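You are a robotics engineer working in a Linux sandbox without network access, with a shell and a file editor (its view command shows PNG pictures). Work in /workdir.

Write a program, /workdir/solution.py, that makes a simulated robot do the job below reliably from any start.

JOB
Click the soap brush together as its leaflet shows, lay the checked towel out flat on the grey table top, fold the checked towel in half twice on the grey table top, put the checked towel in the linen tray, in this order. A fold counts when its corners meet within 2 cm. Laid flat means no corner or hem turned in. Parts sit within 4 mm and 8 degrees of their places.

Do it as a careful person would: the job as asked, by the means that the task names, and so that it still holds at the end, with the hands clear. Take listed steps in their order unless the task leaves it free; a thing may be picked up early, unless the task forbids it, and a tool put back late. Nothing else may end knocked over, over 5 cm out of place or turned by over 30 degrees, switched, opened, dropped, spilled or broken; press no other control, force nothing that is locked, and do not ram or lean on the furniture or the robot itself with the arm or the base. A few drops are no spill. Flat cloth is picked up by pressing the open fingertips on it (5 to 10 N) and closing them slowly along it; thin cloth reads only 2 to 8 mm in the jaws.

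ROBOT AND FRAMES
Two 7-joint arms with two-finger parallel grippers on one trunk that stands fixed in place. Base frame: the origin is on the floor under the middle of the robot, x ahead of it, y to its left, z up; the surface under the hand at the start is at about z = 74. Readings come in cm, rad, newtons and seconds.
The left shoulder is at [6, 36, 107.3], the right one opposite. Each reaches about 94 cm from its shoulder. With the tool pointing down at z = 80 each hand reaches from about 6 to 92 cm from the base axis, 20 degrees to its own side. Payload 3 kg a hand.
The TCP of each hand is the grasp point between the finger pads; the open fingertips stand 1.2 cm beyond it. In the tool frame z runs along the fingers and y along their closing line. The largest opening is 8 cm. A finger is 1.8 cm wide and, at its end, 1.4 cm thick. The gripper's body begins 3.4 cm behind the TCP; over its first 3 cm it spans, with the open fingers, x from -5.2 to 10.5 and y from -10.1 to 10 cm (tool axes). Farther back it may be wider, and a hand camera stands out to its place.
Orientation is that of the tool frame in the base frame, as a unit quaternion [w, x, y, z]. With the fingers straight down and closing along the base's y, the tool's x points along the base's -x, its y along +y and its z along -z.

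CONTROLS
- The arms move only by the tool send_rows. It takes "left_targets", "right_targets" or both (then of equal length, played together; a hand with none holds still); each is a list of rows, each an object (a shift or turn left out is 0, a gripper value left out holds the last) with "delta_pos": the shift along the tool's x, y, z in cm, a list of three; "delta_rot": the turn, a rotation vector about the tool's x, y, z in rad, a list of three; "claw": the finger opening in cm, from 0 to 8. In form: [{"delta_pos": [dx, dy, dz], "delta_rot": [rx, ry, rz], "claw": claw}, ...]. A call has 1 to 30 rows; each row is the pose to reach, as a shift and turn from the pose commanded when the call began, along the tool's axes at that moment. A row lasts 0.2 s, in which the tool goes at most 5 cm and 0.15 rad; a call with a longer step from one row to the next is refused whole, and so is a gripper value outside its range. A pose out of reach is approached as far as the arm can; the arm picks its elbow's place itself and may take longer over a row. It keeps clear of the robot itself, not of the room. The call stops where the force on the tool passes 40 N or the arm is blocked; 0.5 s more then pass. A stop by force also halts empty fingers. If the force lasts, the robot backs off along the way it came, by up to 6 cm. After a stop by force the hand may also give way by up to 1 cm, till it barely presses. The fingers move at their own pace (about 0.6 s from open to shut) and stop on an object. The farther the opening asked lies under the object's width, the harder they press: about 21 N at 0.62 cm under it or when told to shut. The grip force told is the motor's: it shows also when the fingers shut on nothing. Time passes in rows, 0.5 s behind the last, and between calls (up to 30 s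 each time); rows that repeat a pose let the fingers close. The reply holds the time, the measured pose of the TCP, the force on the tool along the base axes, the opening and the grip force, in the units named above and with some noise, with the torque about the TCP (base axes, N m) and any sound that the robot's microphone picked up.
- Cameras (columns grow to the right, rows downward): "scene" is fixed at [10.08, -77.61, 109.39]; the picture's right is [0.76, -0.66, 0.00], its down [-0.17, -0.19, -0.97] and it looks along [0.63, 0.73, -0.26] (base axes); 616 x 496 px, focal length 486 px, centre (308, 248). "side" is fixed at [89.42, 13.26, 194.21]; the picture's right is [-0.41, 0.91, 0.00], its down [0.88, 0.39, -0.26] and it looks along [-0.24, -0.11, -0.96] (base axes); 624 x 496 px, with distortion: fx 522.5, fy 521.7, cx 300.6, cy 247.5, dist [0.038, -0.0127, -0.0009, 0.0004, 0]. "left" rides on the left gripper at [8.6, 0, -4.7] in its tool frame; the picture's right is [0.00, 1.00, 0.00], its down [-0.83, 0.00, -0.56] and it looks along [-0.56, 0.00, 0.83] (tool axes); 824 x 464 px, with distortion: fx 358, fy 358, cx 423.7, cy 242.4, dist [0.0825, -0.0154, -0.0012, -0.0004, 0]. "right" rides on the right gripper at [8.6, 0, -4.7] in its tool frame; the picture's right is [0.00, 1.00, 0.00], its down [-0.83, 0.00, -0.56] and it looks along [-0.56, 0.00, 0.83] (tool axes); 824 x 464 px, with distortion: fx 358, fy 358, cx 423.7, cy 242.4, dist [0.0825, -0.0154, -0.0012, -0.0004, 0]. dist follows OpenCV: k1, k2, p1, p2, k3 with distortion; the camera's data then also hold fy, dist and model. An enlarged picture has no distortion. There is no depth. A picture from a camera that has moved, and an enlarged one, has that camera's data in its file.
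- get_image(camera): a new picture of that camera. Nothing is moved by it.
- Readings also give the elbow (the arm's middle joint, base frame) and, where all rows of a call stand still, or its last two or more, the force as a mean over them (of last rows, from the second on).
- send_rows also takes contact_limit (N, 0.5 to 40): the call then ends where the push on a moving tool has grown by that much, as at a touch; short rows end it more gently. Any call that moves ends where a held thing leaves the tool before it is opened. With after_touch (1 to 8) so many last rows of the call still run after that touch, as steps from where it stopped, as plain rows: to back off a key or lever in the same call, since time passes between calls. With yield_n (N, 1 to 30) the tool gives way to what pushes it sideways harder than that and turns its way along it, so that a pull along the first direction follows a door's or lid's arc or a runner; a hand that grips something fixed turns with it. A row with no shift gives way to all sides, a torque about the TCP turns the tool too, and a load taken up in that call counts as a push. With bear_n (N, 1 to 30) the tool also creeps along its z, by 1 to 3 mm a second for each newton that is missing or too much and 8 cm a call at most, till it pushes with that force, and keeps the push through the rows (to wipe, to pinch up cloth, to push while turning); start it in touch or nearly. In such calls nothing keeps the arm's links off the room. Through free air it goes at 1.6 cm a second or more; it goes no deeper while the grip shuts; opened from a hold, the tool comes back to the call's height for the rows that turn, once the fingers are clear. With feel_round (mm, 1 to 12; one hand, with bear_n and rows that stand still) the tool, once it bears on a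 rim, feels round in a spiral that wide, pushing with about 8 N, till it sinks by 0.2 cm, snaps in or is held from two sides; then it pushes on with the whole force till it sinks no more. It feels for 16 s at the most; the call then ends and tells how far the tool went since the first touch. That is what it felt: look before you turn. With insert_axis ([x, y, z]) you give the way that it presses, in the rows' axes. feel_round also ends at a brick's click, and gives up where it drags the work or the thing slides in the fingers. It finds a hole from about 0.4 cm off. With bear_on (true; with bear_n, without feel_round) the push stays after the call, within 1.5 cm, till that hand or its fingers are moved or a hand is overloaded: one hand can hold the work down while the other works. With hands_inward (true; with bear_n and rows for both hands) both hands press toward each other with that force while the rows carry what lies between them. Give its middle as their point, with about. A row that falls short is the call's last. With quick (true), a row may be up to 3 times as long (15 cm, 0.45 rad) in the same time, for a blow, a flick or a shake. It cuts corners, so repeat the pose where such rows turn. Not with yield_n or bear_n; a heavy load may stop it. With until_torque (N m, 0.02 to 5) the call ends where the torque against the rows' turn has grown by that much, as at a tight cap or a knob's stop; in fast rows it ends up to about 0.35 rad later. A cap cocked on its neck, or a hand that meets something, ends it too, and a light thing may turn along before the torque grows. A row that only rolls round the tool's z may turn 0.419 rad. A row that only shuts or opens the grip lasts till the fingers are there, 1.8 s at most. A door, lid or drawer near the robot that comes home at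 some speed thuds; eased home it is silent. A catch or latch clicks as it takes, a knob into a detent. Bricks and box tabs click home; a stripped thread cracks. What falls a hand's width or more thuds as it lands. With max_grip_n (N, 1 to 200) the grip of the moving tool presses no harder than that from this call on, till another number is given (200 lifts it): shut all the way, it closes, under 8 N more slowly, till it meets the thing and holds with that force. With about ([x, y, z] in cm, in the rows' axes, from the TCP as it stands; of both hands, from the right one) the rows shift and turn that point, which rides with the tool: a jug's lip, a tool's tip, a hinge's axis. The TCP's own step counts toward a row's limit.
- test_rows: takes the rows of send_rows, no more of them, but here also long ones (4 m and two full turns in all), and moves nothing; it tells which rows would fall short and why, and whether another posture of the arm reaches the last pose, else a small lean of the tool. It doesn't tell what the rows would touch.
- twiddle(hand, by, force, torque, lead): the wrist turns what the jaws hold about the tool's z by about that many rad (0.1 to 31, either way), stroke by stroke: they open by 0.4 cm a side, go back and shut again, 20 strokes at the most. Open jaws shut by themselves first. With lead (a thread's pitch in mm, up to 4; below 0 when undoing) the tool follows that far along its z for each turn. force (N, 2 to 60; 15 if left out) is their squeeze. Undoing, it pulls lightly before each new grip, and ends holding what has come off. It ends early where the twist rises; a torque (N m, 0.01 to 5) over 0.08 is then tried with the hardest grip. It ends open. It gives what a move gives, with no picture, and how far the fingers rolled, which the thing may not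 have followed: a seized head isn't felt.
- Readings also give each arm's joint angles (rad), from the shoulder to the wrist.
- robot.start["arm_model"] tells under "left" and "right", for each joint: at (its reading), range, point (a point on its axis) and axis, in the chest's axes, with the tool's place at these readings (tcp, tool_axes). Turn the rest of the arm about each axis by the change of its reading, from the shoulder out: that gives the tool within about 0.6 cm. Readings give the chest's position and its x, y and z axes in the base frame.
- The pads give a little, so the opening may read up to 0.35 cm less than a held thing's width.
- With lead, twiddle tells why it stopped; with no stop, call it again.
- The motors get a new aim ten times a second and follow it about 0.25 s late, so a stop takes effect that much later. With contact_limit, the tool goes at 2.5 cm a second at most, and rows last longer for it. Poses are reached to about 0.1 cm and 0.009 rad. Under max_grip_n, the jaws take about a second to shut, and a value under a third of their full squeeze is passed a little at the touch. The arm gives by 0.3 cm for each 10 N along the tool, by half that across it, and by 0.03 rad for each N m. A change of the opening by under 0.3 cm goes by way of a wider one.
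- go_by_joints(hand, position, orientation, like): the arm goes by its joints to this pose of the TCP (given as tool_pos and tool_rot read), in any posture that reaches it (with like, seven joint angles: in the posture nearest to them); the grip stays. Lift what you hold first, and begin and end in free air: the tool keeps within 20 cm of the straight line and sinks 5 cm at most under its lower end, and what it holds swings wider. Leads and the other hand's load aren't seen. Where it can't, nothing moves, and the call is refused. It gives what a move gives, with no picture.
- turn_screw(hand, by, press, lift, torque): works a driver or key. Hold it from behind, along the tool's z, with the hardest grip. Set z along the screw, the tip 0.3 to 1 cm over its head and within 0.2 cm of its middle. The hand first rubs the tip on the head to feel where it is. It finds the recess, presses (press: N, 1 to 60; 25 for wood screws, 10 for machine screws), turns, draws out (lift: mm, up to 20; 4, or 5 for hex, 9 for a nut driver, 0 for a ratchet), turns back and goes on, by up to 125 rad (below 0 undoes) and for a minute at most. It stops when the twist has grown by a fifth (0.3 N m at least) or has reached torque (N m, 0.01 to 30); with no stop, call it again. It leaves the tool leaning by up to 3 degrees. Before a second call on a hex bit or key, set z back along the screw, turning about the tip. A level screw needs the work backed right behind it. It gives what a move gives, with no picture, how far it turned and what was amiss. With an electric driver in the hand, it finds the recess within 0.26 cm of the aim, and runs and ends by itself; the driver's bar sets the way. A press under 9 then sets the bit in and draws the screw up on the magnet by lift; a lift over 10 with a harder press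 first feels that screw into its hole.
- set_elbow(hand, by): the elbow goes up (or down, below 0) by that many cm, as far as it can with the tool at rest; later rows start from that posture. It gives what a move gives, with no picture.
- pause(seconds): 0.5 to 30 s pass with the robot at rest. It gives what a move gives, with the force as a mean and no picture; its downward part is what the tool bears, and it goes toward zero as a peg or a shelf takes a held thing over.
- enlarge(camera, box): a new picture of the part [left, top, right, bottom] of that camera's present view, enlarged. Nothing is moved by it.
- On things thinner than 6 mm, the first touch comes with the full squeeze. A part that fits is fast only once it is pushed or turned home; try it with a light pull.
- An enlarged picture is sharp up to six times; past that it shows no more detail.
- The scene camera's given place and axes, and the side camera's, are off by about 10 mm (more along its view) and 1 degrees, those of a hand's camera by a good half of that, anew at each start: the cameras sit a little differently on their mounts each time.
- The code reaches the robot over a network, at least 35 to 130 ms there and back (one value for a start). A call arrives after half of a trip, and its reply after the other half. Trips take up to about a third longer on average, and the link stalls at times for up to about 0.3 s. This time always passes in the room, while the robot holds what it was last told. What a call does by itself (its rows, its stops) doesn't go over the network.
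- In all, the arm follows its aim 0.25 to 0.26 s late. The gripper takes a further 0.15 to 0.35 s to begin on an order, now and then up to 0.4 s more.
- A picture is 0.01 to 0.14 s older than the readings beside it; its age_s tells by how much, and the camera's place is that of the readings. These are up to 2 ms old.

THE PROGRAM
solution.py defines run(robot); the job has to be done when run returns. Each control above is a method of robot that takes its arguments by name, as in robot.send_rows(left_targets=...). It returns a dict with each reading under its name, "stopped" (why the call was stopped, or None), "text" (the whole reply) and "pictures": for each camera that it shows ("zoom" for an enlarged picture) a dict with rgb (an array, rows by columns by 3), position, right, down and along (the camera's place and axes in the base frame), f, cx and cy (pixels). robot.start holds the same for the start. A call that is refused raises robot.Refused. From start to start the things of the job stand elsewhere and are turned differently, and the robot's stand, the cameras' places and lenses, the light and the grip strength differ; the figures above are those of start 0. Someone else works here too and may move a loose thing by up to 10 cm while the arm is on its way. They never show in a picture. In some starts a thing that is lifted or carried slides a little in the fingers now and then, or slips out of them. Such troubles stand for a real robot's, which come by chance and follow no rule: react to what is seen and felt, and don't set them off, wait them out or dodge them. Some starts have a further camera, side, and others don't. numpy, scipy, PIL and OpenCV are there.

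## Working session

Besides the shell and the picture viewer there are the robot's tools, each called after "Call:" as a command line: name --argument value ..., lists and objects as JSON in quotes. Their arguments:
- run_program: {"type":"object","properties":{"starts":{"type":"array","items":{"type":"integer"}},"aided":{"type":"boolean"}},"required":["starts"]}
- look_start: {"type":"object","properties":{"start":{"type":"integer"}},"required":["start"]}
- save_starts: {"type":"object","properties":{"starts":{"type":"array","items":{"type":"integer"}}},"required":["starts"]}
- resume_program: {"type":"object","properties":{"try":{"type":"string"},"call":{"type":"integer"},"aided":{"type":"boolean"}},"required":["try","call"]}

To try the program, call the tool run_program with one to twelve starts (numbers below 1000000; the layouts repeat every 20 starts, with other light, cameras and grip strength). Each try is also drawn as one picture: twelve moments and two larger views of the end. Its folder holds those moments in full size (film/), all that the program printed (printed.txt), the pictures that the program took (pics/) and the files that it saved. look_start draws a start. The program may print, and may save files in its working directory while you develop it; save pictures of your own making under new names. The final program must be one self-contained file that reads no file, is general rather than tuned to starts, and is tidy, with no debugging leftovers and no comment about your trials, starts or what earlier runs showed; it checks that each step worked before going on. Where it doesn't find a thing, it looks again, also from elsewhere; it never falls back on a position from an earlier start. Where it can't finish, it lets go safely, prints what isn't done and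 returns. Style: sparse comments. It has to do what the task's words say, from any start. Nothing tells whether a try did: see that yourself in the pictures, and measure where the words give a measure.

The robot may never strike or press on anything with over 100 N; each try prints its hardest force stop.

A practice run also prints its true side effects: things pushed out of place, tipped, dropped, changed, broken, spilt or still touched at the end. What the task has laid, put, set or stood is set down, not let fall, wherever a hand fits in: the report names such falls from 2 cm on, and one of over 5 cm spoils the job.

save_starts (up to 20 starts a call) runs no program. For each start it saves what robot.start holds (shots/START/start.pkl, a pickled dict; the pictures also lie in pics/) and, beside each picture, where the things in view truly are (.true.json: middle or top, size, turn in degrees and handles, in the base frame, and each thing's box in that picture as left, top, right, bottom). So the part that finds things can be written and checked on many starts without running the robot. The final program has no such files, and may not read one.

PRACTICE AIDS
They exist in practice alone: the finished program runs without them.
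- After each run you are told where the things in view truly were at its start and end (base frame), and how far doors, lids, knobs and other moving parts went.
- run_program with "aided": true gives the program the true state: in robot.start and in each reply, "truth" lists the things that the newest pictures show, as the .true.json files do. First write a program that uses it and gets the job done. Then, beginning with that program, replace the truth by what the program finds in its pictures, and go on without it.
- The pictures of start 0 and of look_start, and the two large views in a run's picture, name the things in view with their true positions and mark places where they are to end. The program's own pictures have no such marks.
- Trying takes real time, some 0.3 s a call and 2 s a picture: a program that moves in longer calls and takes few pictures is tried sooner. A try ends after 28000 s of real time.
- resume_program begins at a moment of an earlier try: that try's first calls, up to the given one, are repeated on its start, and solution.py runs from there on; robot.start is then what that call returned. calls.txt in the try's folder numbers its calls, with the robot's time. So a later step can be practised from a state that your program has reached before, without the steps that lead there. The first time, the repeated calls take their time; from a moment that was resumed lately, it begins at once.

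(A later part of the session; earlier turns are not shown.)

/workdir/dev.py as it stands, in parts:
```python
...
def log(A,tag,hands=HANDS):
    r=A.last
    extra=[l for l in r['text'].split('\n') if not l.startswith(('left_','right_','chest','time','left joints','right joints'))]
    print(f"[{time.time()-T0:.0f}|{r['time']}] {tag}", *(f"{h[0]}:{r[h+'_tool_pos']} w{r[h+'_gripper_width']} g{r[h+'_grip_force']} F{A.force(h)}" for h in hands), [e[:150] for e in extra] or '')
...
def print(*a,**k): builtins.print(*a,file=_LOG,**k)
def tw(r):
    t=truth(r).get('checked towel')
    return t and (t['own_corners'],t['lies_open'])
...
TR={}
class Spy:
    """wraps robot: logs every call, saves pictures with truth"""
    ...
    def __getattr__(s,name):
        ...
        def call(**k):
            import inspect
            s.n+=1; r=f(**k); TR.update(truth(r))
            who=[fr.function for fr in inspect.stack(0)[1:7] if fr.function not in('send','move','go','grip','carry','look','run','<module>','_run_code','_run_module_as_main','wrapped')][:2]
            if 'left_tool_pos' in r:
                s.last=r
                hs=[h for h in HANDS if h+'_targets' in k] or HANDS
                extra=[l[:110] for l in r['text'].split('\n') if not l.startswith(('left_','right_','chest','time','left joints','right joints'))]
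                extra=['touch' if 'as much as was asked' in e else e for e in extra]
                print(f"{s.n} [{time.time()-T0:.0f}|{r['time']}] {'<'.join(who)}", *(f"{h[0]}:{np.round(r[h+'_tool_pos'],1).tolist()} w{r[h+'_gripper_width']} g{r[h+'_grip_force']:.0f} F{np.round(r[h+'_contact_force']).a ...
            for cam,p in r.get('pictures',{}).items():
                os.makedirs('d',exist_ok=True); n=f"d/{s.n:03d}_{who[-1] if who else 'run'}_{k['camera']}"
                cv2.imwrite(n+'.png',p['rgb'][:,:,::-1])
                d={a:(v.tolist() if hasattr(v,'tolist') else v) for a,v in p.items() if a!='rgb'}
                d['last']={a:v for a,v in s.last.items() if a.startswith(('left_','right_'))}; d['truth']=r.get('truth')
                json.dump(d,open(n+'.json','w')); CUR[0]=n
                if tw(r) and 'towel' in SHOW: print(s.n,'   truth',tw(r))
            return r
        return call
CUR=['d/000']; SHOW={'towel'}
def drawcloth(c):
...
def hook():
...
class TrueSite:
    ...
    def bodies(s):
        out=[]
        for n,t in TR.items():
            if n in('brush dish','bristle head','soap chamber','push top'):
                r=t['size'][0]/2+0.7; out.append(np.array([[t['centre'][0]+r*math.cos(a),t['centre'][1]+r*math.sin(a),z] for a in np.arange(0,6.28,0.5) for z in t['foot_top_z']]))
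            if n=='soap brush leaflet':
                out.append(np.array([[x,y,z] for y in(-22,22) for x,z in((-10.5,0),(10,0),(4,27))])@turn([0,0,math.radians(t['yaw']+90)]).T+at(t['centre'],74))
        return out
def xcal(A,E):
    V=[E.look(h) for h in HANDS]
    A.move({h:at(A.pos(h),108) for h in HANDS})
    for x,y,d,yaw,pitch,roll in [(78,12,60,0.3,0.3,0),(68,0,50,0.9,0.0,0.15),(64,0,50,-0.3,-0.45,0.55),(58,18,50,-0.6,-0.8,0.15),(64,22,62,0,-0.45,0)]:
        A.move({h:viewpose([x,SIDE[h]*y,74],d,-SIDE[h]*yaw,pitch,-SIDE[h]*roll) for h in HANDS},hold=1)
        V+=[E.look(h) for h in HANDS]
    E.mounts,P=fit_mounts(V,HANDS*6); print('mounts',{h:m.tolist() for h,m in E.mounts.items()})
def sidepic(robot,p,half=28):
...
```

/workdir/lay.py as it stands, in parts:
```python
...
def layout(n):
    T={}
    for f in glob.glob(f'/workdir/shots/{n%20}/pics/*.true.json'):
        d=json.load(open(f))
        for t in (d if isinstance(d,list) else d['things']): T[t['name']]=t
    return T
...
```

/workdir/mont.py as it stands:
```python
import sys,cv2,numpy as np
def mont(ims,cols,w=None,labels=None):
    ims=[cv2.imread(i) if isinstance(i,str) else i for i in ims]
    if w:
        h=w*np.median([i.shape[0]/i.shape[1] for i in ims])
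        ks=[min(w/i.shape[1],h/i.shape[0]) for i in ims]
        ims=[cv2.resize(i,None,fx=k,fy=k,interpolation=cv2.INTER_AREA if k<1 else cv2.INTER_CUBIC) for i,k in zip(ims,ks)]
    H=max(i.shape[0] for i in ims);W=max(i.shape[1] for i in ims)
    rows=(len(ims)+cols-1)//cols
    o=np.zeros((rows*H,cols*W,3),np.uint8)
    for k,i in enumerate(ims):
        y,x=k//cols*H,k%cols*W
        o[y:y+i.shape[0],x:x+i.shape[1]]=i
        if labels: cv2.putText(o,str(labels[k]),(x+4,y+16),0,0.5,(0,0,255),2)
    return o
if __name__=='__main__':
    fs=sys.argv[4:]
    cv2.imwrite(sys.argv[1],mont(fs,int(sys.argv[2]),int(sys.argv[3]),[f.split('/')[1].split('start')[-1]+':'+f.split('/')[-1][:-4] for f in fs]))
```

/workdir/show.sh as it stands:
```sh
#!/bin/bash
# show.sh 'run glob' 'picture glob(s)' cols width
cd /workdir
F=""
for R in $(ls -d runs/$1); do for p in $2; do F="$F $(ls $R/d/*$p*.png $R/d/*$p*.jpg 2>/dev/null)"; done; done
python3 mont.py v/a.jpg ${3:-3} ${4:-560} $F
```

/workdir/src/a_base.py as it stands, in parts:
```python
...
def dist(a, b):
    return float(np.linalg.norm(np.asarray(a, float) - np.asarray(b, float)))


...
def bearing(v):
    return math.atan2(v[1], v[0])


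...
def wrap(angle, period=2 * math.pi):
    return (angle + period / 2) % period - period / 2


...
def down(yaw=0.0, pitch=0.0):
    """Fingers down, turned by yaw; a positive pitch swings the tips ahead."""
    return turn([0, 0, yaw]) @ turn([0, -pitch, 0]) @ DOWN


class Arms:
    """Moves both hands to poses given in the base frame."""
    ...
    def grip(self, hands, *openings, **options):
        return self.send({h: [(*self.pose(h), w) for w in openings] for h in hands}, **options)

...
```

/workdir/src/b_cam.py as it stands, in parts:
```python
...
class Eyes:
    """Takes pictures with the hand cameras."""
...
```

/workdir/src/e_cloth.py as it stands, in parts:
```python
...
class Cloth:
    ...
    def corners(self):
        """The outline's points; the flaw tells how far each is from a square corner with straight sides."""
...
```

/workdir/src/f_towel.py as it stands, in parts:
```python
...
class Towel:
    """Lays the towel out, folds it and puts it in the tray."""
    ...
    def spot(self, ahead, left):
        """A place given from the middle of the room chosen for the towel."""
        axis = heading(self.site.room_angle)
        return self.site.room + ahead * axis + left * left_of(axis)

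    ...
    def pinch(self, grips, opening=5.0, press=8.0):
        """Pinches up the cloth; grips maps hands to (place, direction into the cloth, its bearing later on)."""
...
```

```bash
cd /workdir; for s in 3 23 16; do echo == $s; tail -n +7 runs/008_start$s/log.txt | grep -v '^  ' | cut -c1-200; done; ./show.sh '008_start{16,3,36,43}' plan 4 400; python3 mont.py v/a.jpg 5 340 runs/008_start{16,3,36,43,56}/d/*plan.jpg
```

```text
== 3
7 [8|6.0] xcal l:[56.0,20.8,107.8] w8.02 g0 F[0,0,-1] r:[55.8,-20.5,107.6] w8.02 g0 F[0,0,0]
8    truth ([[64.7, 13.4, 74.1], [71.3, 5.0, 74.1], [73.6, 4.2, 74.1], [61.0, -8.5, 74.1]], 0.2)
9    truth ([[64.7, 13.4, 74.1], [71.3, 5.0, 74.1], [73.6, 4.2, 74.1], [61.0, -8.5, 74.1]], 0.2)
10 [12|9.1] xcal l:[62.3,21.3,109.8] w8.02 g0 F[0,0,1] r:[62.7,-21.3,109.6] w8.02 g0 F[0,1,0]
11    truth ([[64.7, 13.4, 74.1], [71.3, 5.0, 74.1], [73.6, 4.2, 74.1], [61.0, -8.5, 74.1]], 0.2)
12    truth ([[64.7, 13.4, 74.1], [71.3, 5.0, 74.1], [73.6, 4.2, 74.1], [61.0, -8.5, 74.1]], 0.2)
13 [15|11.2] xcal l:[68.4,30.7,112.2] w8.02 g0 F[0,0,0] r:[68.6,-31.3,111.9] w8.02 g0 F[1,0,1]
14    truth ([[64.7, 13.4, 74.1], [71.3, 5.0, 74.1], [73.6, 4.2, 74.1], [61.0, -8.5, 74.1]], 0.2)
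15    truth ([[64.7, 13.4, 74.1], [71.3, 5.0, 74.1], [73.6, 4.2, 74.1], [61.0, -8.5, 74.1]], 0.2)
16 [18|13.6] xcal l:[60.7,22.2,127.2] w8.02 g0 F[0,1,1] r:[60.3,-21.9,127.2] w8.02 g0 F[0,0,-1]
17    truth ([[64.7, 13.4, 74.1], [71.3, 5.0, 74.1], [73.6, 4.2, 74.1], [61.0, -8.5, 74.1]], 0.2)
18    truth ([[64.7, 13.4, 74.1], [71.3, 5.0, 74.1], [73.6, 4.2, 74.1], [61.0, -8.5, 74.1]], 0.2)
mounts {'left': [0.42371139799586455, -0.12152898104977979, 1.5095199741665113, -0.004631948841282558, -0.005708837515452192, -0.00015335801073676454], 'right': [-0.3526240011552369, -0.94854761538640
room [60.45  7.1 ]
19 [23|17.7]  l:[52.5,42.8,105.9] w8.02 g0 F[0,0,0] r:[61.8,1.5,112.7] w8.02 g0 F[0,-1,1]
20    truth ([[64.7, 13.4, 74.1], [71.3, 5.0, 74.1], [73.6, 4.2, 74.1], [61.0, -8.5, 74.1]], 0.2)
21 [27|21.9] pinch r:[73.2,0.8,76.7] w4.99 g0 F[0,-1,1]
22 [30|23.3] pinch r:[73.3,0.5,75.9] w4.99 g0 F[0,0,0] touch
23 [37|26.5] shut<pinch r:[73.3,0.6,75.6] w0.3 g26 F[-1,0,8]
pinch True
24 [50|31.2] trail l:[50.4,56.0,104.0] w8.02 g0 F[0,1,0] r:[58.6,19.8,127.8] w0.3 g25 F[0,0,0]
25    truth ([[55.8, 17.6, 76.6], [55.8, 11.8, 89.0], [63.7, 20.7, 126.1], [50.2, 19.1, 104.9]], 0.08)
26 [63|36.5] trail l:[64.0,16.9,105.8] w8.02 g0 F[-1,0,1] r:[58.3,-17.8,98.2] w0.3 g26 F[0,0,1]
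27    truth ([[52.0, 15.1, 74.3], [50.2, -5.2, 74.2], [62.5, -17.7, 94.8], [47.8, -16.4, 77.1]], 0.22)
trail [51.96 14.84] 0.19207747832914845 True
28    truth ([[52.0, 15.1, 74.3], [50.2, -5.2, 74.2], [62.5, -17.7, 94.8], [47.9, -15.3, 77.1]], 0.23)
29 [71|39.0] pinch l:[51.9,11.3,76.9] w5.01 g0 F[0,0,0]
30 [73|40.1] pinch l:[52.0,11.1,75.7] w5.01 g0 F[1,0,0]
31 [80|43.5] shut<pinch l:[52.1,11.0,75.4] w0.18 g25 F[0,0,7]
pinch True
32 [86|45.9] open_diagonal l:[68.3,26.2,102.6] w0.18 g24 F[-1,-2,-1] r:[68.4,-11.9,103.3] w0.3 g26 F[1,-1,0]
33 [93|48.5] stretch<open_diagonal l:[68.4,31.0,102.7] w0.18 g25 F[0,-2,0] r:[68.2,-16.9,103.2] w0.32 g26 F[1,1,-1]
34 [100|51.6] open_diagonal l:[47.4,30.5,79.3] w0.18 g24 F[1,1,0] r:[47.6,-16.4,79.5] w0.32 g26 F[1,0,0]
35 [103|53.0] release<open_diagonal r:[47.6,-16.4,79.5] w4.03 g0 F[0,0,-1]
36 [107|55.8] open_diagonal r:[63.1,1.3,108.2] w4.03 g0 F[0,0,-1]
37    truth ([[48.4, 32.3, 77.9], [66.4, 13.2, 74.1], [50.6, -18.5, 76.9], [56.4, -9.0, 74.1]], 0.43)
38 [113|59.6] pinch r:[62.3,12.8,76.7] w5.04 g0 F[0,0,0]
39 [115|60.7] pinch r:[62.6,12.9,75.8] w5.04 g0 F[-1,-1,-1]
40 [121|64.4] shut<pinch r:[62.7,13.1,75.4] w0.21 g25 F[1,0,7]
pinch True
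41 [127|67.6] lay l:[47.3,22.1,107.6] w0.24 g26 F[-1,-19,-1] r:[47.3,-7.7,107.0] w0.21 g25 F[1,18,1]
42 [130|68.7] stretch<stretch l:[47.4,22.3,107.5] w0.03 g4 F[0,0,0] r:[47.4,-7.9,107.0] w0.2 g25 F[0,0,-1] touch
Traceback (most recent call last):
<run_path>.Lost: stopped in row 1 (left hand): the force on the tool changed by as much as was asked; the commanded pose now lies on the row's line, as far along as the tool got

== 23
7 [8|5.7] xcal l:[56.0,20.6,107.7] w8.0 g0 F[0,0,0] r:[55.9,-20.6,107.8] w8.03 g0 F[0,0,-1]
8    truth ([[64.8, 13.4, 74.1], [71.3, 5.0, 74.1], [73.6, 4.1, 74.1], [61.0, -8.5, 74.1]], 0.2)
9    truth ([[64.8, 13.4, 74.1], [71.3, 5.0, 74.1], [73.6, 4.1, 74.1], [61.0, -8.5, 74.1]], 0.2)
10 [12|8.8] xcal l:[62.3,21.3,109.8] w8.0 g0 F[1,1,0] r:[62.4,-21.2,109.8] w8.03 g0 F[0,0,0]
11    truth ([[64.8, 13.4, 74.1], [71.3, 5.0, 74.1], [73.6, 4.1, 74.1], [61.0, -8.5, 74.1]], 0.2)
12    truth ([[64.8, 13.4, 74.1], [71.3, 5.0, 74.1], [73.6, 4.1, 74.1], [61.0, -8.5, 74.1]], 0.2)
13 [15|10.9] xcal l:[68.5,31.0,112.1] w8.0 g0 F[0,0,0] r:[68.4,-30.9,112.0] w8.03 g0 F[0,0,0]
14    truth ([[64.8, 13.4, 74.1], [71.3, 5.0, 74.1], [73.6, 4.1, 74.1], [61.0, -8.5, 74.1]], 0.2)
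15    truth ([[64.8, 13.4, 74.1], [71.3, 5.0, 74.1], [73.6, 4.1, 74.1], [61.0, -8.5, 74.1]], 0.2)
16 [18|13.4] xcal l:[60.5,21.9,127.0] w8.0 g0 F[0,0,-1] r:[60.7,-22.0,127.4] w8.03 g0 F[1,1,-1]
17    truth ([[64.8, 13.4, 74.1], [71.3, 5.0, 74.1], [73.6, 4.1, 74.1], [61.0, -8.5, 74.1]], 0.2)
18    truth ([[64.8, 13.4, 74.1], [71.3, 5.0, 74.1], [73.6, 4.1, 74.1], [61.0, -8.5, 74.1]], 0.2)
mounts {'left': [-0.527334758041463, 0.1997872079967443, 0.7934673950365891, -0.0026359076437409753, -0.008636866050991353, 0.0035929221949411744], 'right': [0.22497647253270645, -0.2778733441297735, 
room [60.45  7.1 ]
19 [23|17.6]  l:[52.4,43.1,106.3] w8.0 g0 F[0,0,1] r:[61.9,1.3,112.3] w8.03 g0 F[0,0,1]
20    truth ([[64.8, 13.4, 74.1], [71.3, 5.0, 74.1], [73.6, 4.1, 74.1], [61.0, -8.5, 74.1]], 0.2)
21 [28|21.6] pinch r:[73.0,0.3,76.5] w4.98 g0 F[0,0,1]
22 [30|22.8] pinch r:[73.2,0.4,76.0] w4.98 g0 F[0,0,0] touch
23 [45|30.8] <lambda><pinch r:[73.2,0.5,75.7] w0.88 g11 F[-1,0,7]
pinch True
24 [57|35.4] trail l:[50.6,56.1,104.0] w8.0 g0 F[0,0,0] r:[58.1,20.1,127.8] w0.24 g36 F[0,0,-1]
25    truth ([[52.8, 22.8, 75.9], [57.5, 10.3, 84.2], [63.8, 21.5, 129.1], [57.8, 19.1, 104.7]], 0.08)
26 [69|41.1] trail l:[64.0,17.2,106.0] w8.0 g0 F[0,0,0] r:[58.5,-18.2,102.1] w0.24 g36 F[0,0,0]
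27    truth ([[53.6, 15.0, 74.1], [53.0, -5.7, 74.2], [64.4, -17.1, 101.9], [57.0, -13.3, 79.5]], 0.25)
trail [53.77 14.84] 0.20096693736992552 True
28    truth ([[53.6, 15.0, 74.1], [53.0, -5.7, 74.2], [64.4, -17.0, 102.0], [56.7, -13.4, 79.4]], 0.25)
29 [77|43.8] pinch l:[55.6,11.5,76.6] w4.98 g0 F[-1,-1,1]
30 [79|44.8] pinch l:[55.6,11.4,75.8] w4.98 g0 F[0,0,0]
31 [94|53.0] <lambda><pinch l:[55.7,11.5,75.4] w0.0 g29 F[0,0,9]
pinch False
32 [99|55.4] open_diagonal l:[68.5,26.0,102.9] w0.0 g30 F[0,0,-1] r:[68.5,-11.8,103.0] w0.24 g36 F[0,0,0]
Traceback (most recent call last):
<run_path>.Lost: None

== 16
7 [7|5.0] xcal l:[55.9,20.6,107.9] w8.01 g0 F[0,0,-1] r:[55.8,-20.7,107.8] w7.98 g0 F[0,0,0]
8    truth ([[59.9, 7.8, 74.1], [69.4, 3.6, 74.1], [71.4, 5.4, 74.1], [60.2, -8.5, 75.6]], 0.21)
9    truth ([[59.9, 7.8, 74.1], [69.4, 3.6, 74.1], [71.4, 5.4, 74.1], [60.2, -8.5, 75.6]], 0.21)
10 [12|8.0] xcal l:[62.3,21.2,109.7] w8.01 g0 F[0,0,0] r:[62.4,-21.2,109.7] w7.98 g0 F[0,0,0]
11    truth ([[59.9, 7.8, 74.1], [69.4, 3.6, 74.1], [71.4, 5.4, 74.1], [60.2, -8.5, 75.6]], 0.21)
12    truth ([[59.9, 7.8, 74.1], [69.4, 3.6, 74.1], [71.4, 5.4, 74.1], [60.2, -8.5, 75.6]], 0.21)
13 [15|9.9] xcal l:[68.2,30.9,111.9] w8.01 g0 F[0,0,0] r:[68.4,-31.0,111.9] w7.98 g0 F[-1,1,-1]
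14    truth ([[59.9, 7.8, 74.1], [69.4, 3.6, 74.1], [71.4, 5.4, 74.1], [60.2, -8.5, 75.6]], 0.21)
15    truth ([[59.9, 7.8, 74.1], [69.4, 3.6, 74.1], [71.4, 5.4, 74.1], [60.2, -8.5, 75.6]], 0.21)
16 [18|12.2] xcal l:[60.5,22.0,127.3] w8.01 g0 F[0,0,0] r:[60.7,-22.0,127.5] w7.98 g0 F[0,0,0]
17    truth ([[59.9, 7.8, 74.1], [69.4, 3.6, 74.1], [71.4, 5.4, 74.1], [60.2, -8.5, 75.6]], 0.21)
18    truth ([[59.9, 7.8, 74.1], [69.4, 3.6, 74.1], [71.4, 5.4, 74.1], [60.2, -8.5, 75.6]], 0.21)
mounts {'left': [-0.07720165633165815, 0.3262800915596805, -0.5025790513520761, 0.0026771410741451397, -0.014227923751901841, 0.006879595092009167], 'right': [0.054776418225767794, 0.6742597371067628,
room [65.45  5.  ]
19 [24|16.3]  l:[57.5,41.1,106.0] w8.01 g0 F[0,-1,1] r:[63.4,-0.5,112.2] w7.98 g0 F[0,0,1]
20    truth ([[59.9, 7.8, 74.1], [69.4, 3.6, 74.1], [71.4, 5.4, 74.1], [60.2, -8.5, 75.6]], 0.21)
21 [27|18.8] pinch r:[64.1,-9.2,76.9] w5.01 g0 F[0,1,0]
22 [29|19.9] pinch r:[64.0,-9.3,75.8] w5.01 g0 F[1,-1,3]
23 [35|23.1] shut<pinch r:[64.1,-9.4,75.9] w0.52 g26 F[0,-2,10]
pinch True
24 [43|27.0] trail l:[55.4,54.0,104.0] w8.01 g0 F[0,0,0] r:[63.7,17.9,127.8] w0.32 g22 F[0,0,0]
25    truth ([[55.4, 12.2, 91.1], [68.0, 17.3, 79.0], [67.7, 20.8, 98.9], [60.6, 17.7, 126.1]], 0.11)
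26 [55|32.5] trail l:[67.4,15.0,106.2] w8.01 g0 F[-1,1,0] r:[63.4,-20.0,96.2] w0.33 g23 F[-2,1,0]
27    truth ([[58.8, -7.4, 74.1], [66.0, 14.9, 74.1], [64.5, 1.4, 76.7], [60.1, -20.6, 96.2]], 0.28)
trail [67.6 15.2] 0.4446055905410461 True
28    truth ([[58.9, -7.5, 74.1], [66.0, 14.9, 74.1], [64.5, 1.4, 76.7], [60.0, -20.5, 96.2]], 0.28)
29 [62|35.7] pinch l:[64.1,12.9,76.8] w4.98 g0 F[-1,0,0]
30 [64|36.8] pinch l:[64.5,13.0,75.6] w4.98 g0 F[0,1,1]
31 [73|40.7] shut<pinch l:[64.6,13.0,75.4] w0.27 g24 F[0,0,8]
pinch True
32 [80|43.1] open_diagonal l:[73.3,24.0,102.9] w0.27 g24 F[-1,0,0] r:[73.5,-14.0,103.2] w0.38 g23 F[0,0,0]
33 [85|45.6] stretch<open_diagonal l:[73.4,27.8,102.8] w0.27 g24 F[-1,-2,0] r:[73.5,-17.7,103.2] w0.38 g23 F[0,2,0] touch
34 [91|48.4] open_diagonal l:[52.5,27.3,79.1] w0.27 g24 F[0,-2,1] r:[52.4,-17.3,79.3] w0.38 g23 F[0,2,0]
35 [94|49.7] release<open_diagonal r:[52.4,-17.3,79.3] w4.05 g0 F[1,-1,0]
36 [99|52.5] open_diagonal r:[64.5,-1.1,108.2] w4.05 g0 F[1,1,0]
37    truth ([[62.7, 12.5, 74.1], [51.1, 27.5, 76.1], [68.4, 6.7, 74.3], [46.4, -17.3, 75.5]], 0.53)
38 [105|55.8] pinch r:[70.5,2.5,77.0] w5.07 g0 F[0,0,1]
39 [108|57.1] pinch r:[70.4,2.2,75.6] w5.07 g0 F[0,0,-1]
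40 [114|60.9] shut<pinch r:[70.5,2.4,75.4] w0.29 g24 F[-1,1,9]
pinch True
41 [121|63.9] lay l:[52.3,20.5,107.2] w0.27 g24 F[-1,-1,0] r:[52.5,-10.2,106.8] w0.28 g24 F[0,1,0]
42 [123|65.0] stretch<stretch l:[52.4,20.8,107.2] w0.27 g24 F[-1,-3,0] r:[52.5,-10.4,106.8] w0.28 g23 F[-1,2,0] touch
span 31.26420515882598
43    truth ([[47.4, 26.2, 81.2], [51.4, 21.9, 104.2], [55.1, -7.0, 105.3], [46.1, -10.8, 78.5]], 0.12)
44 [131|69.1] lay l:[77.6,20.3,77.3] w0.27 g24 F[-1,-1,0] r:[77.4,-10.3,77.2] w0.28 g24 F[0,0,1]
45 [134|70.7] release<lay l:[77.5,20.4,77.2] w4.95 g0 F[0,0,0] r:[77.4,-10.4,77.2] w5.01 g0 F[0,1,1]
46 [136|74.2] lay l:[57.4,41.0,105.9] w4.95 g0 F[-1,0,-1] r:[59.6,5.0,112.0] w8.01 g0 F[0,-1,0]
47    truth ([[51.1, 26.7, 74.1], [78.1, 21.4, 74.1], [80.2, -7.1, 75.3], [47.6, -11.8, 75.1]], 0.74)ls: cannot access 'runs/008_start{16,3,36,43}': No such file or directory
numpy/_core/fromnumeric.py:3860: RuntimeWarning: Mean of empty slice.
  return _methods._mean(a, axis=axis, dtype=dtype,
numpy/_core/_methods.py:144: RuntimeWarning: invalid value encountered in scalar divide
  ret = ret.dtype.type(ret / rcount)
Traceback (most recent call last):
  File "/workdir/mont.py", line 18, in <module>
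    cv2.imwrite(sys.argv[1],mont(fs,int(sys.argv[2]),int(sys.argv[3]),[f.split('/')[1].split('start')[-1]+':'+f.split('/')[-1][:-4] for f in fs]))
                            ~~~~^^^^^^^^^^^^^^^^^^^^^^^^^^^^^^^^^^^^^^^^^^^^^^^^^^^^^^^^^^^^^^^^^^^^^^^^^^^^^^^^^^^^^^^^^^^^^^^^^^^^^^^^^^^^^^^^^
  File "/workdir/mont.py", line 8, in mont
    H=max(i.shape[0] for i in ims);W=max(i.shape[1] for i in ims)
ValueError: max() iterable argument is empty
```

View /workdir/v/a.jpg

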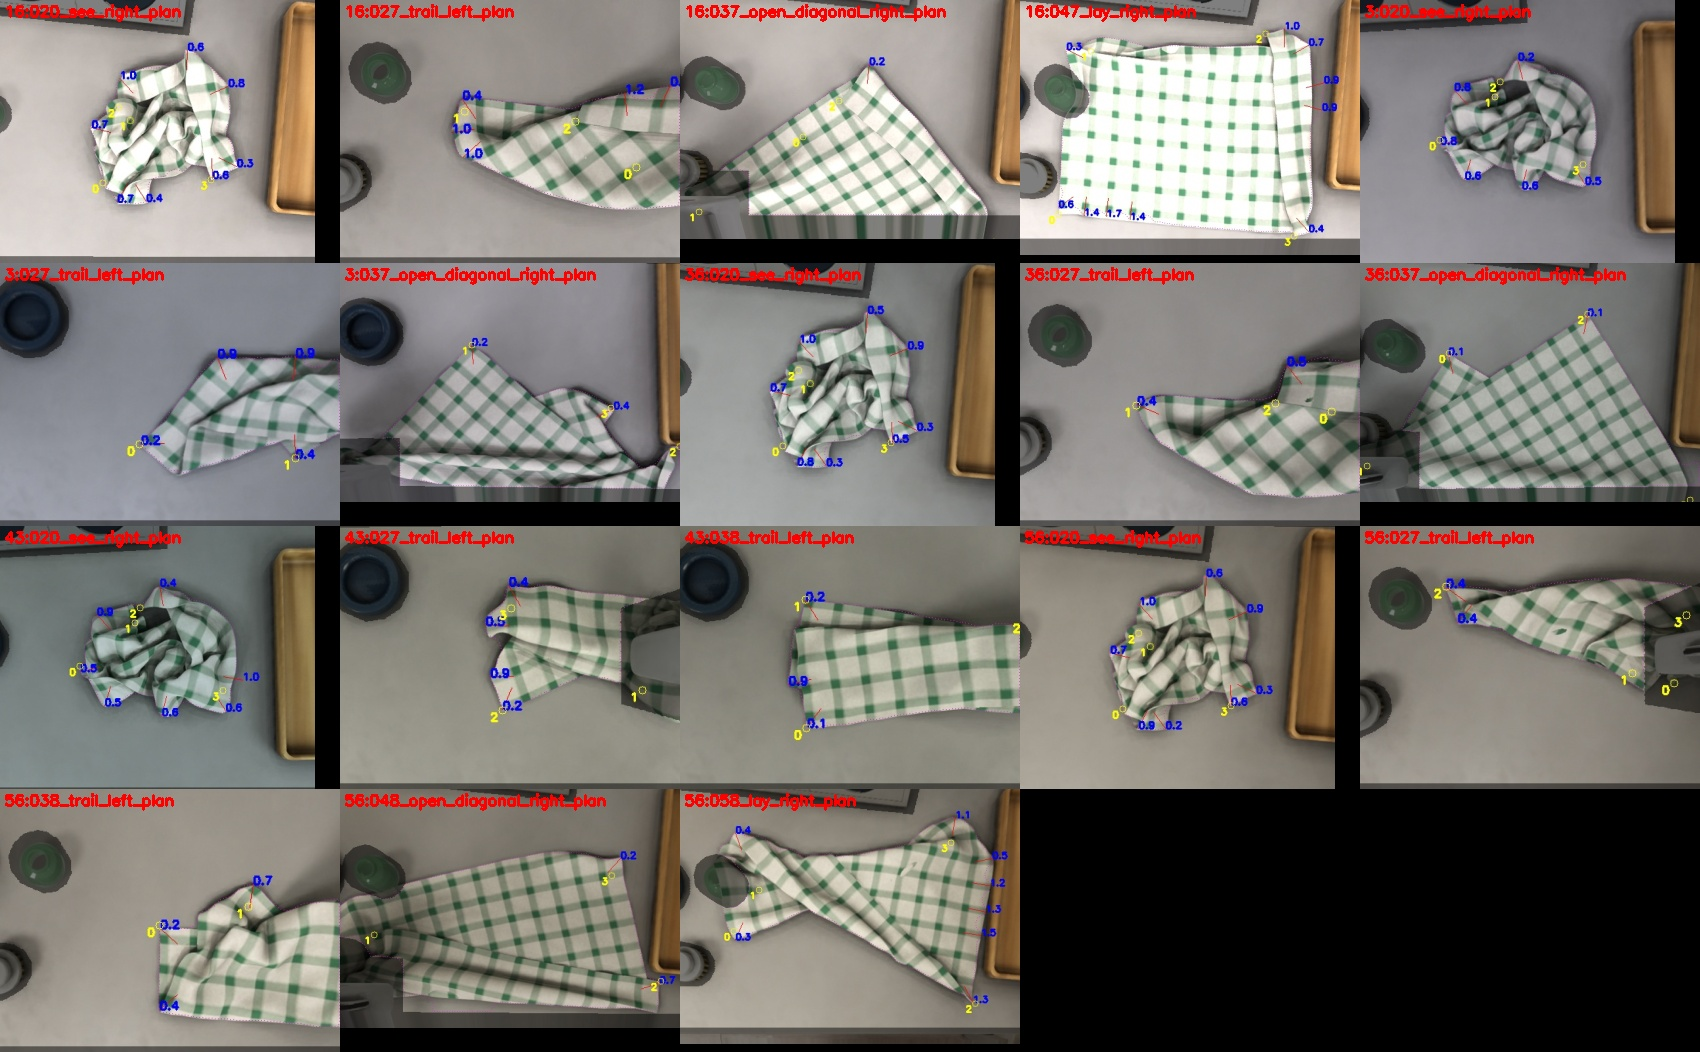

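```bash
cd /workdir && for s in 36 43 56; do echo == $s; grep -E 'lambda|Lost|span|stretch|lay' runs/008_start$s/log.txt | cut -c1-150; done; python3 mont.py v/a.jpg 4 420 runs/008_start23/d/027*plan.jpg runs/008_start{16,56}/d/*stretch_scene.png runs/008_start{16,3,36,43,56}/d/*_trail_left.png 2>&1 | tail -1; ls runs/008_start16/d | grep png | tail -8
```

```text
== 36
23 [36|25.6] <lambda><pinch r:[63.9,-9.1,75.8] w0.57 g13 F[1,2,9]
31 [93|46.1] <lambda><pinch l:[60.7,12.4,75.4] w0.49 g3 F[1,0,8]
33 [104|51.1] stretch<open_diagonal l:[73.4,28.9,102.9] w0.22 g20 F[0,-2,0] r:[73.4,-19.0,103.1] w0.24 g21 F[0,1,-1]
40 [144|70.0] <lambda><pinch r:[72.5,-3.2,75.4] w0.46 g2 F[0,-1,9]
41 [146|71.1] lay l:[52.4,28.4,82.9] w0.22 g21 F[-2,-2,3] r:[72.4,-3.2,78.6] w0.02 g16 F[-2,-1,4] stopped in row 3 (right hand): the held thing left t
    T.lay(1)
  File "/workdir/src/f_towel.py", line 137, in lay
    raise Lost(stopped)
<run_path>.Lost: stopped in row 3 (right hand): the held thing left the tool; the commanded pose is now the measured one
== 43
23 [41|27.9] <lambda><pinch r:[64.7,9.6,75.5] w0.63 g15 F[2,0,8]
34 [119|58.7] <lambda><pinch r:[62.6,10.5,75.7] w0.44 g37 F[1,0,7]
42 [168|82.6] <lambda><pinch l:[52.7,14.2,75.5] w0.18 g2 F[1,-1,8]
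    raise Lost(stopped)
<run_path>.Lost: None
== 56
23 [46|23.3] <lambda><pinch r:[60.0,3.5,76.1] w0.35 g26 F[0,0,8]
34 [108|50.2] <lambda><pinch r:[70.4,16.9,75.7] w0.21 g2 F[-1,0,8]
42 [143|67.1] <lambda><pinch l:[60.0,7.5,75.5] w0.2 g26 F[-1,0,8]
44 [151|72.0] stretch<open_diagonal l:[73.3,28.9,102.9] w0.2 g26 F[-1,-3,0] r:[73.6,-18.8,103.2] w0.14 g26 F[0,3,0]
51 [189|85.4] <lambda><pinch r:[70.7,-10.0,75.5] w0.26 g27 F[-1,-2,10]
52 [200|88.5] lay l:[52.5,20.8,107.3] w0.21 g26 F[0,-1,0] r:[52.4,-10.5,106.9] w0.23 g26 F[0,0,-1]
53 [207|90.8] stretch<stretch l:[52.6,25.1,107.3] w0.21 g26 F[0,0,0] r:[52.5,-14.8,106.8] w0.23 g26 F[0,-1,0]
span 39.957276142957696
55 [217|94.8] lay l:[77.2,24.4,77.3] w0.21 g26 F[0,-1,0] r:[77.4,-14.5,77.3] w0.23 g26 F[-1,0,0]
56 [220|96.4] release<lay l:[77.2,24.4,77.2] w5.02 g0 F[0,0,-1] r:[77.4,-14.5,77.2] w4.98 g0 F[0,0,-1]
57 [223|100.2] lay l:[57.6,41.2,106.2] w5.02 g0 F[0,1,1] r:[61.4,5.0,112.2] w7.97 g0 F[1,0,0]
AttributeError: 'NoneType' object has no attribute 'shape'
018_xcal_right.png
020_see_right.png
025_trail_left.png
027_trail_left.png
028_sidepic_scene.png
037_open_diagonal_right.png
043_sidepic_scene.png
047_lay_right.png
```

View /workdir/v/a.jpg

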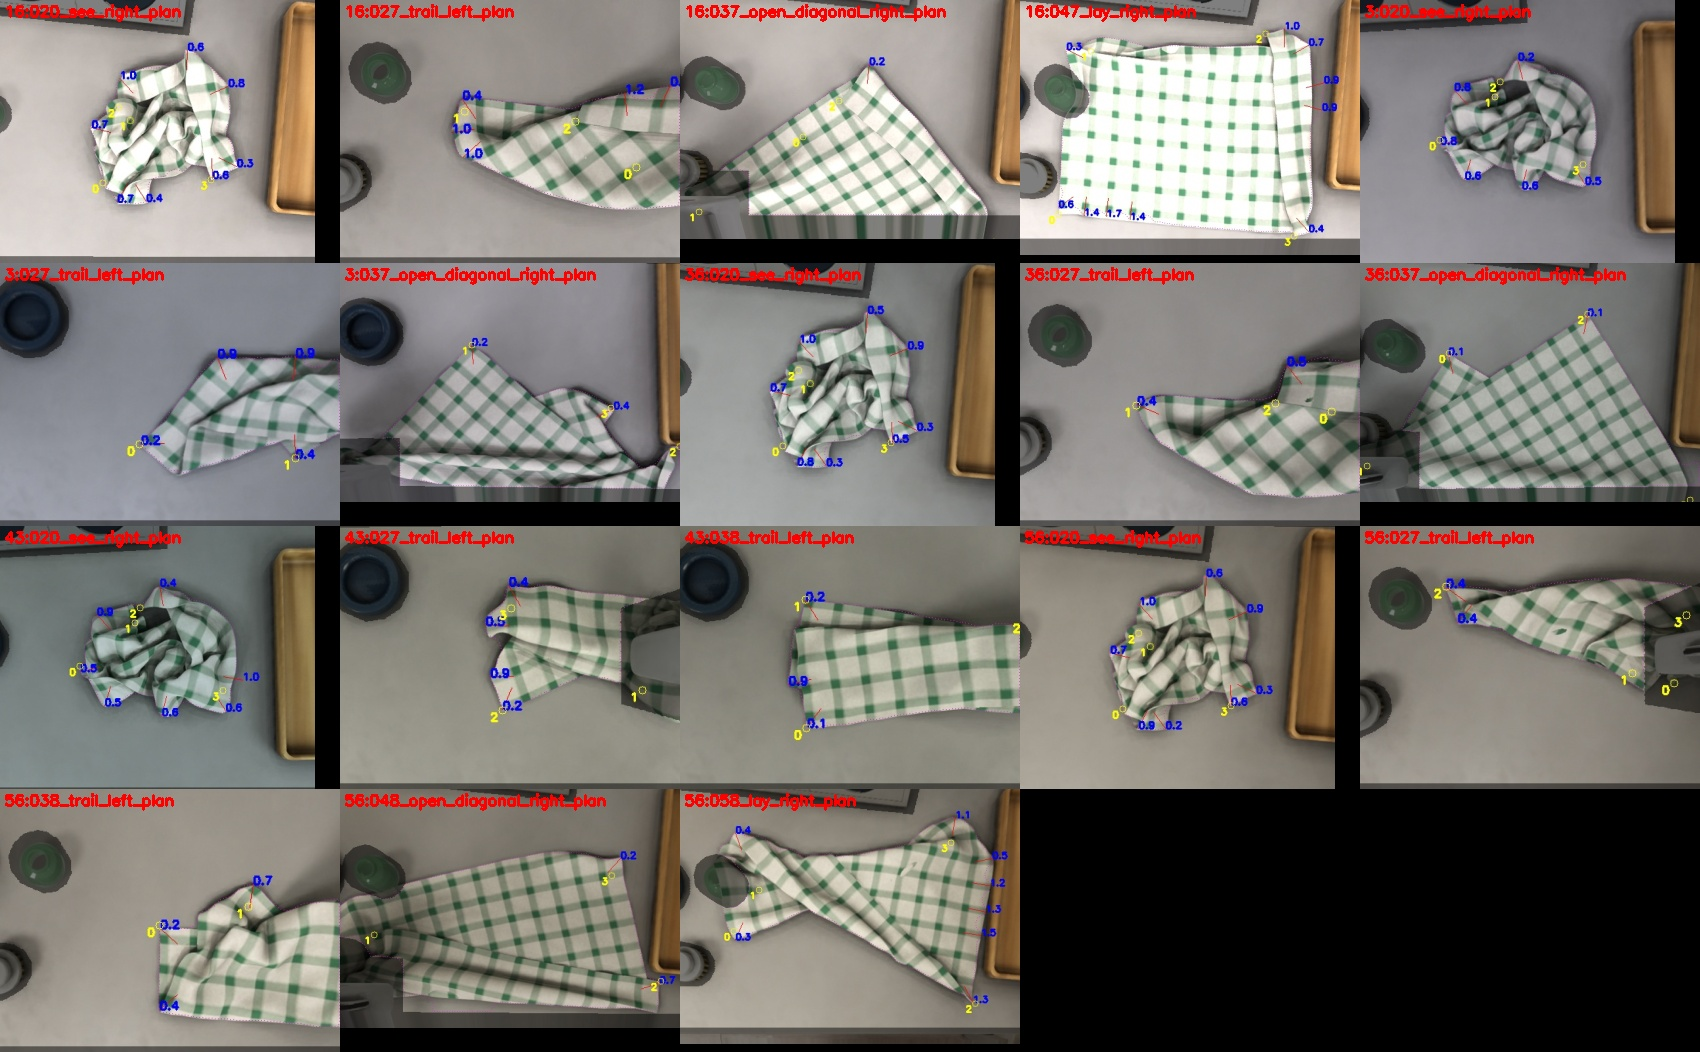

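```bash
cd /workdir && python3 - <<'E'
s=open('mont.py').read()
s=s.replace("    fs=sys.argv[4:]\n","    import os\n    fs=[f for f in sys.argv[4:] if os.path.exists(f)]\n    if os.path.exists(sys.argv[1]): os.remove(sys.argv[1])\n")
open('mont.py','w').write(s)
s=open('dev.py').read()
s=s.replace("print('mounts',{h:m.tolist() for h,m in E.mounts.items()})","print('mounts',E.mounts); pickle.dump(E.mounts,open(f'/workdir/cache/m{NUM}.pkl','wb'))")
s=s.replace("if tw(r) and 'towel' in SHOW: print(s.n,'   truth',tw(r))","if tw(r) and 'towel' in SHOW and tw(r)!=CUR[1]: print('     truth',str(tw(r)).replace(', ',',')); CUR[1]=tw(r)")
s=s.replace("CUR=['d/000']","CUR=['d/000',None]")
s+='''
import re,traceback
sys.path.insert(0,'/workdir')
NUM=int((re.findall(r'start(\\d+)',os.getcwd()) or [0])[-1])
def prime(robot,cal=True):
    """works both from a start and from a resumed moment"""
    import lay
    TR.update(lay.layout(NUM)); TR.update(json.load(open('/workdir/cache/leaf.json')).get(str(NUM%20),{}))
    hook(); R=Spy(robot)
    if 'arm_model' not in robot.start or 'left' not in robot.start.get('pictures',{}) or 'right' not in robot.start.get('pictures',{}):
        st=dict(R.pause(seconds=0.5)); st['arm_model']=pickle.load(open(f'/workdir/shots/{NUM%20}/start.pkl','rb'))['arm_model']
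        st['pictures']={h:R.get_image(camera=h)['pictures'][h] for h in HANDS}; R.start=st
    A=Arms(R); E=Eyes(R,A); f=f'/workdir/cache/m{NUM}.pkl'
    if os.path.exists(f): E.mounts=pickle.load(open(f,'rb'))
    elif cal: xcal(A,E)
    return R,A,E
def guarded(f):
    def run(robot):
        try: f(robot)
        except Exception: print(traceback.format_exc()[-900:])
    return run
'''
open('dev.py','w').write(s)
import os,re,pickle,glob,json,numpy as np
os.makedirs('cache',exist_ok=True)
for d in glob.glob('runs/008*'):
    l=[x for x in open(d+'/log.txt') if x.startswith('mounts')][0]
    pickle.dump({h:np.array(v) for h,v in eval(l[7:]).items()},open(f"cache/m{d.split('start')[1]}.pkl",'wb'))
L={}
for f in glob.glob('runs/*/d/*.json'):
    for t in json.load(open(f)).get('truth') or []:
        if t['name']=='soap brush leaflet': L[int(re.findall(r'start(\d+)',f)[0])%20]={t['name']:t}
json.dump(L,open('cache/leaf.json','w')); print(L.keys())
E
cat > solution.py <<'E'
exec(open('/workdir/dev.py').read())
@guarded
def run(robot):
    R,A,E=prime(robot); S=TrueSite(); T=Towel(A,E,S); print('room',S.room)
    S.room[1]-=1
    T.twist['left']=wrap(bearing(-A.rot('left')[:2,0])+math.pi/2)
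    C=T.see('right',T.spot(0,0),(19,27))
    own=np.array(TR['checked towel']['own_corners']); i=np.argmin(np.linalg.norm(own-A.pos('left'),axis=1))
    tip=min(C.corners(),key=lambda c:dist(c.place,own[3-i][:2]))
    T.pinch({'right':(tip.place+3.3*tip.inward,tip.inward,math.pi*0.75)})
    C=T.lay(1)
    ks={h:min(C.corners(),key=lambda c:dist(c.place,T.spot(-16,SIDE[h]*22))) for h in HANDS}
    T.pinch({h:(k.place+3.3*k.inward,k.inward,-SIDE[h]*math.pi/4) for h,k in ks.items()})
    C=T.lay(-1)
E
```

```text
dict_keys([16, 3, 6, 11])
```

Call:
resume_program --try "008_start3" --call 37 --aided true

```text
start 3: the program ran to its end; ended at 104 s after 22 calls; force stops 0; side effects: none; picture: runs/009_start3/film.png
truly, at the start (base frame, cm): brush dish middle [68.2, 29.2, 75.0], turned 172.0 degrees; bristle head middle [59.6, 41.7, 76.1], turned -32.0 degrees; brush seal middle [71.5, 46.1, 74.9], turned -111.0 degrees; soap chamber middle [47.5, 40.1, 76.2], turned -72.0 degrees; push top middle [52.8, 49.6, 74.9], turned -116.0 degrees; checked towel middle [66.0, 1.5, 76.1], its own corners [[64.7, 13.4, 74.1], [71.3, 5.0, 74.1], [73.6, 4.2, 74.1], [61.0, -8.5, 74.1]], 20% lying open; grey table top top [72.7, 5.2, 74.0], turned -90.0 degrees; linen tray top [66.1, -27.4, 74.6], turned -89.0 degrees; ring rest middle [71.5, 46.1, 74.3], turned -111.0 degrees; linen tray middle [66.1, -27.4, 75.4], turned -89.0 degrees; soap brush leaflet middle [92.1, 22.7, 87.3], turned -87.0 degrees
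truly, at the end (base frame, cm): brush dish middle [68.2, 29.2, 75.0], turned 172.0 degrees; bristle head middle [59.6, 41.7, 76.1], turned -32.0 degrees; brush seal middle [71.5, 46.1, 74.9], turned -111.0 degrees; soap chamber middle [47.5, 40.1, 76.2], turned -72.0 degrees; push top middle [52.8, 49.6, 74.9], turned -116.0 degrees; checked towel middle [57.7, 7.7, 74.6], its own corners [[44.8, 23.5, 74.1], [70.8, 21.1, 75.1], [45.8, -15.3, 74.1], [65.2, -2.0, 74.1]], 51% lying open; grey table top top [72.7, 5.2, 74.0], turned -90.0 degrees; linen tray top [66.3, -28.0, 74.6], turned -90.0 degrees; ring rest middle [71.5, 46.1, 74.3], turned -111.0 degrees
```

```bash
cd /workdir && cut -c1-160 runs/009_start3/log.txt; python3 mont.py v/a.jpg 3 460 runs/009_start3/d/*plan.jpg
```

```text
1 [72|57.0] prime l:[47.4,30.5,79.3] w0.18 g25 F[-1,0,0] r:[63.2,1.3,108.2] w4.06 g0 F[0,-1,-1]
     truth ([[48.5,32.3,77.9],[66.4,13.2,74.1],[50.6,-18.5,76.9],[56.4,-9.0,74.1]],0.43)
room [60.45  7.1 ]
5 [79|59.9] pinch r:[54.5,-6.5,76.7] w5.05 g0 F[1,1,0]
6 [80|60.9] pinch r:[54.9,-6.1,75.8] w5.05 g0 F[0,0,0]
7 [85|63.9] shut<pinch r:[55.0,-6.0,75.4] w0.98 g24 F[0,1,7]
8 [91|66.9] lay l:[47.4,21.7,107.4] w0.18 g24 F[1,0,-1] r:[47.5,-9.6,106.8] w0.96 g25 F[0,0,0]
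9 [95|69.6] stretch<lay l:[47.4,25.7,107.4] w0.18 g24 F[0,-2,-1] r:[47.2,-13.7,106.7] w0.96 g25 F[0,2,0] touch
10 [103|73.6] lay l:[72.6,25.2,77.3] w0.18 g25 F[0,0,1] r:[72.6,-13.4,77.0] w0.95 g24 F[0,1,0]
11 [104|75.2] release<lay l:[72.6,25.2,77.3] w5.04 g0 F[-1,0,1] r:[72.6,-13.4,76.9] w4.97 g0 F[0,1,0]
12 [106|78.4] lay l:[52.4,42.4,105.6] w5.04 g0 F[0,0,0] r:[58.4,5.9,112.4] w8.01 g0 F[0,0,0]
     truth ([[71.9,27.2,74.1],[62.0,2.6,74.1],[47.0,-12.3,74.1],[72.9,-10.8,74.2]],0.37)
14 [109|82.0] pinch l:[73.7,23.2,77.1] w5.04 g0 F[0,0,1] r:[50.1,-11.9,76.9] w5.01 g0 F[0,0,1]
15 [111|83.3] pinch l:[73.7,23.8,75.8] w5.04 g0 F[0,0,1] r:[50.6,-12.3,75.7] w5.01 g0 F[-1,0,1]
16 [118|87.0] shut<pinch l:[73.8,23.7,75.5] w0.37 g26 F[-2,0,9] r:[50.6,-12.2,75.4] w1.07 g21 F[-1,1,8]
17 [127|91.3] lay l:[73.4,21.5,106.5] w0.37 g25 F[-1,1,0] r:[73.7,-9.6,106.5] w0.32 g22 F[1,1,0]
18 [131|93.7] stretch<lay l:[73.3,26.0,106.6] w0.37 g25 F[1,0,0] r:[73.6,-14.2,106.6] w0.32 g22 F[0,0,-1]
19 [139|97.7] lay l:[48.5,25.7,77.5] w0.37 g25 F[0,1,0] r:[48.4,-13.3,77.6] w0.32 g22 F[0,0,0]
20 [142|99.1] release<lay l:[48.5,25.7,77.5] w5.02 g0 F[0,0,0] r:[48.4,-13.3,77.6] w4.98 g0 F[-1,0,0]
21 [145|103.8] lay l:[52.5,42.2,105.8] w5.02 g0 F[-1,-1,0] r:[58.4,6.0,112.1] w8.0 g0 F[0,0,0]
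     truth ([[44.8,23.5,74.1],[70.8,21.1,75.1],[45.8,-15.3,74.1],[65.2,-2.0,74.1]],0.51)
```

View /workdir/v/a.jpg

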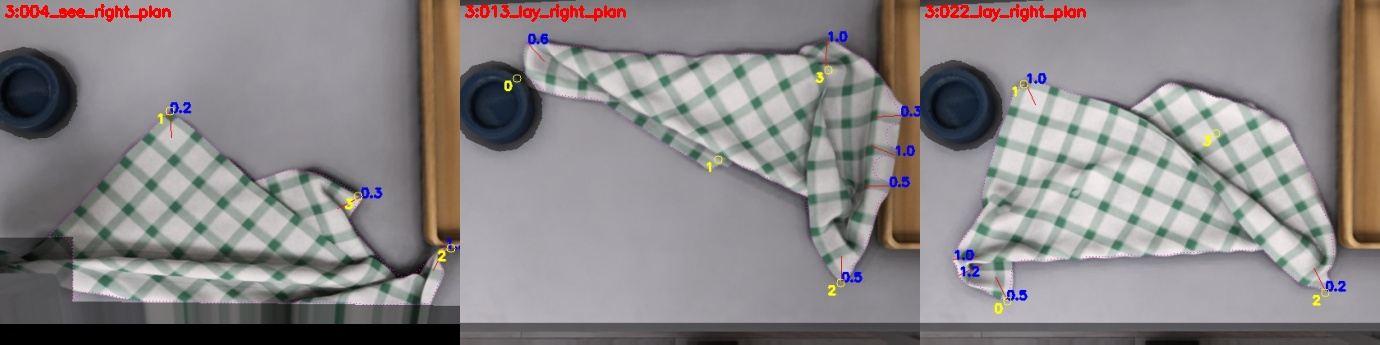

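```bash
cd /workdir && cat >> dev.py <<'E'
def shift(A,name,to,h=2.6):
    p=TR[name]['centre'][:2]; z=74+h
    A.go('left',(at(A.pos('left'),max(90,A.pos('left')[2])),down()),(at(p,90),down()),at(p,z),claw=8); A.grip(['left'],0,max_grip_n=20)
    A.go('left',at(p,z+6),at(to,z+6),at(to,z)); A.grip(['left'],8); A.go('left',at(to,92)); TR[name]['centre'][:2]=to
E
cat > solution.py <<'E'
exec(open('/workdir/dev.py').read())
@guarded
def run(robot):
    R,A,E=prime(robot); S=TrueSite(); T=Towel(A,E,S); print('room',S.room)
    S.room[1]=2.5
    T.twist['left']=wrap(bearing(-A.rot('left')[:2,0])+math.pi/2)
    C=T.see('right',T.spot(0,0),(19,27))
    own=np.array(TR['checked towel']['own_corners']); i=np.argmin(np.linalg.norm(own-A.pos('left'),axis=1))
    tip=min(C.corners(),key=lambda c:dist(c.place,own[3-i][:2]))
    T.pinch({'right':(tip.place+3.3*tip.inward,tip.inward,math.pi*0.75)})
    C=T.lay(1)
    shift(A,'soap chamber',[72,48]); shift(A,'bristle head',[60,48],4.0)
    S.room[1]=7
    C=T.see('right',T.spot(0,0),(21,28))
    ks={h:min(C.corners(),key=lambda c:dist(c.place,T.spot(-16,SIDE[h]*22))) for h in HANDS}
    T.pinch({h:(k.place+3.3*k.inward,k.inward,-SIDE[h]*math.pi/4) for h,k in ks.items()})
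    C=T.lay(-1)
E
```

```text
(no output)
```

Call:
resume_program --try "008_start36" --call 37 --aided true

```text
start 36: the program ran to its end; ended at 122 s after 28 calls; force stops 0; side effects: none; picture: runs/010_start36/film.png
truly, at the start (base frame, cm): brush dish middle [70.4, 36.5, 75.0], turned -102.0 degrees; bristle head middle [57.2, 30.4, 76.1], turned -48.0 degrees; brush seal middle [81.8, 43.0, 74.9], turned -111.0 degrees; soap chamber middle [70.4, 25.1, 76.2], turned 56.0 degrees; push top middle [51.4, 44.2, 74.9], turned -26.0 degrees; checked towel middle [67.7, -0.6, 75.9], its own corners [[59.9, 7.8, 74.1], [69.4, 3.6, 74.1], [71.4, 5.4, 74.1], [60.2, -8.5, 75.6]], 21% lying open; grey table top top [77.7, 5.2, 74.0], turned -90.0 degrees; linen tray top [69.7, -29.5, 74.6], turned -95.0 degrees
truly, at the end (base frame, cm): brush dish middle [70.4, 36.5, 75.0], turned -102.0 degrees; bristle head middle [60.1, 48.2, 76.1], turned -6.0 degrees; brush seal middle [81.8, 43.0, 74.9], turned -111.0 degrees; soap chamber middle [71.9, 48.3, 76.2], turned 56.0 degrees; push top middle [51.4, 44.2, 74.9], turned -26.0 degrees; checked towel middle [68.4, 29.7, 74.9], its own corners [[56.1, 47.6, 76.5], [77.0, 49.7, 74.1], [83.1, 5.5, 74.4], [50.1, 10.2, 74.1]], 80% lying open; grey table top top [77.7, 5.2, 74.0], turned -90.0 degrees; linen tray top [69.9, -29.9, 74.6], turned -96.0 degrees; soap brush leaflet middle [95.3, 15.5, 87.3], turned -96.0 degrees; ring rest middle [81.8, 43.0, 74.3], turned -111.0 degrees; linen tray middle [69.9, -29.9, 75.4], turned -96.0 degrees
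```

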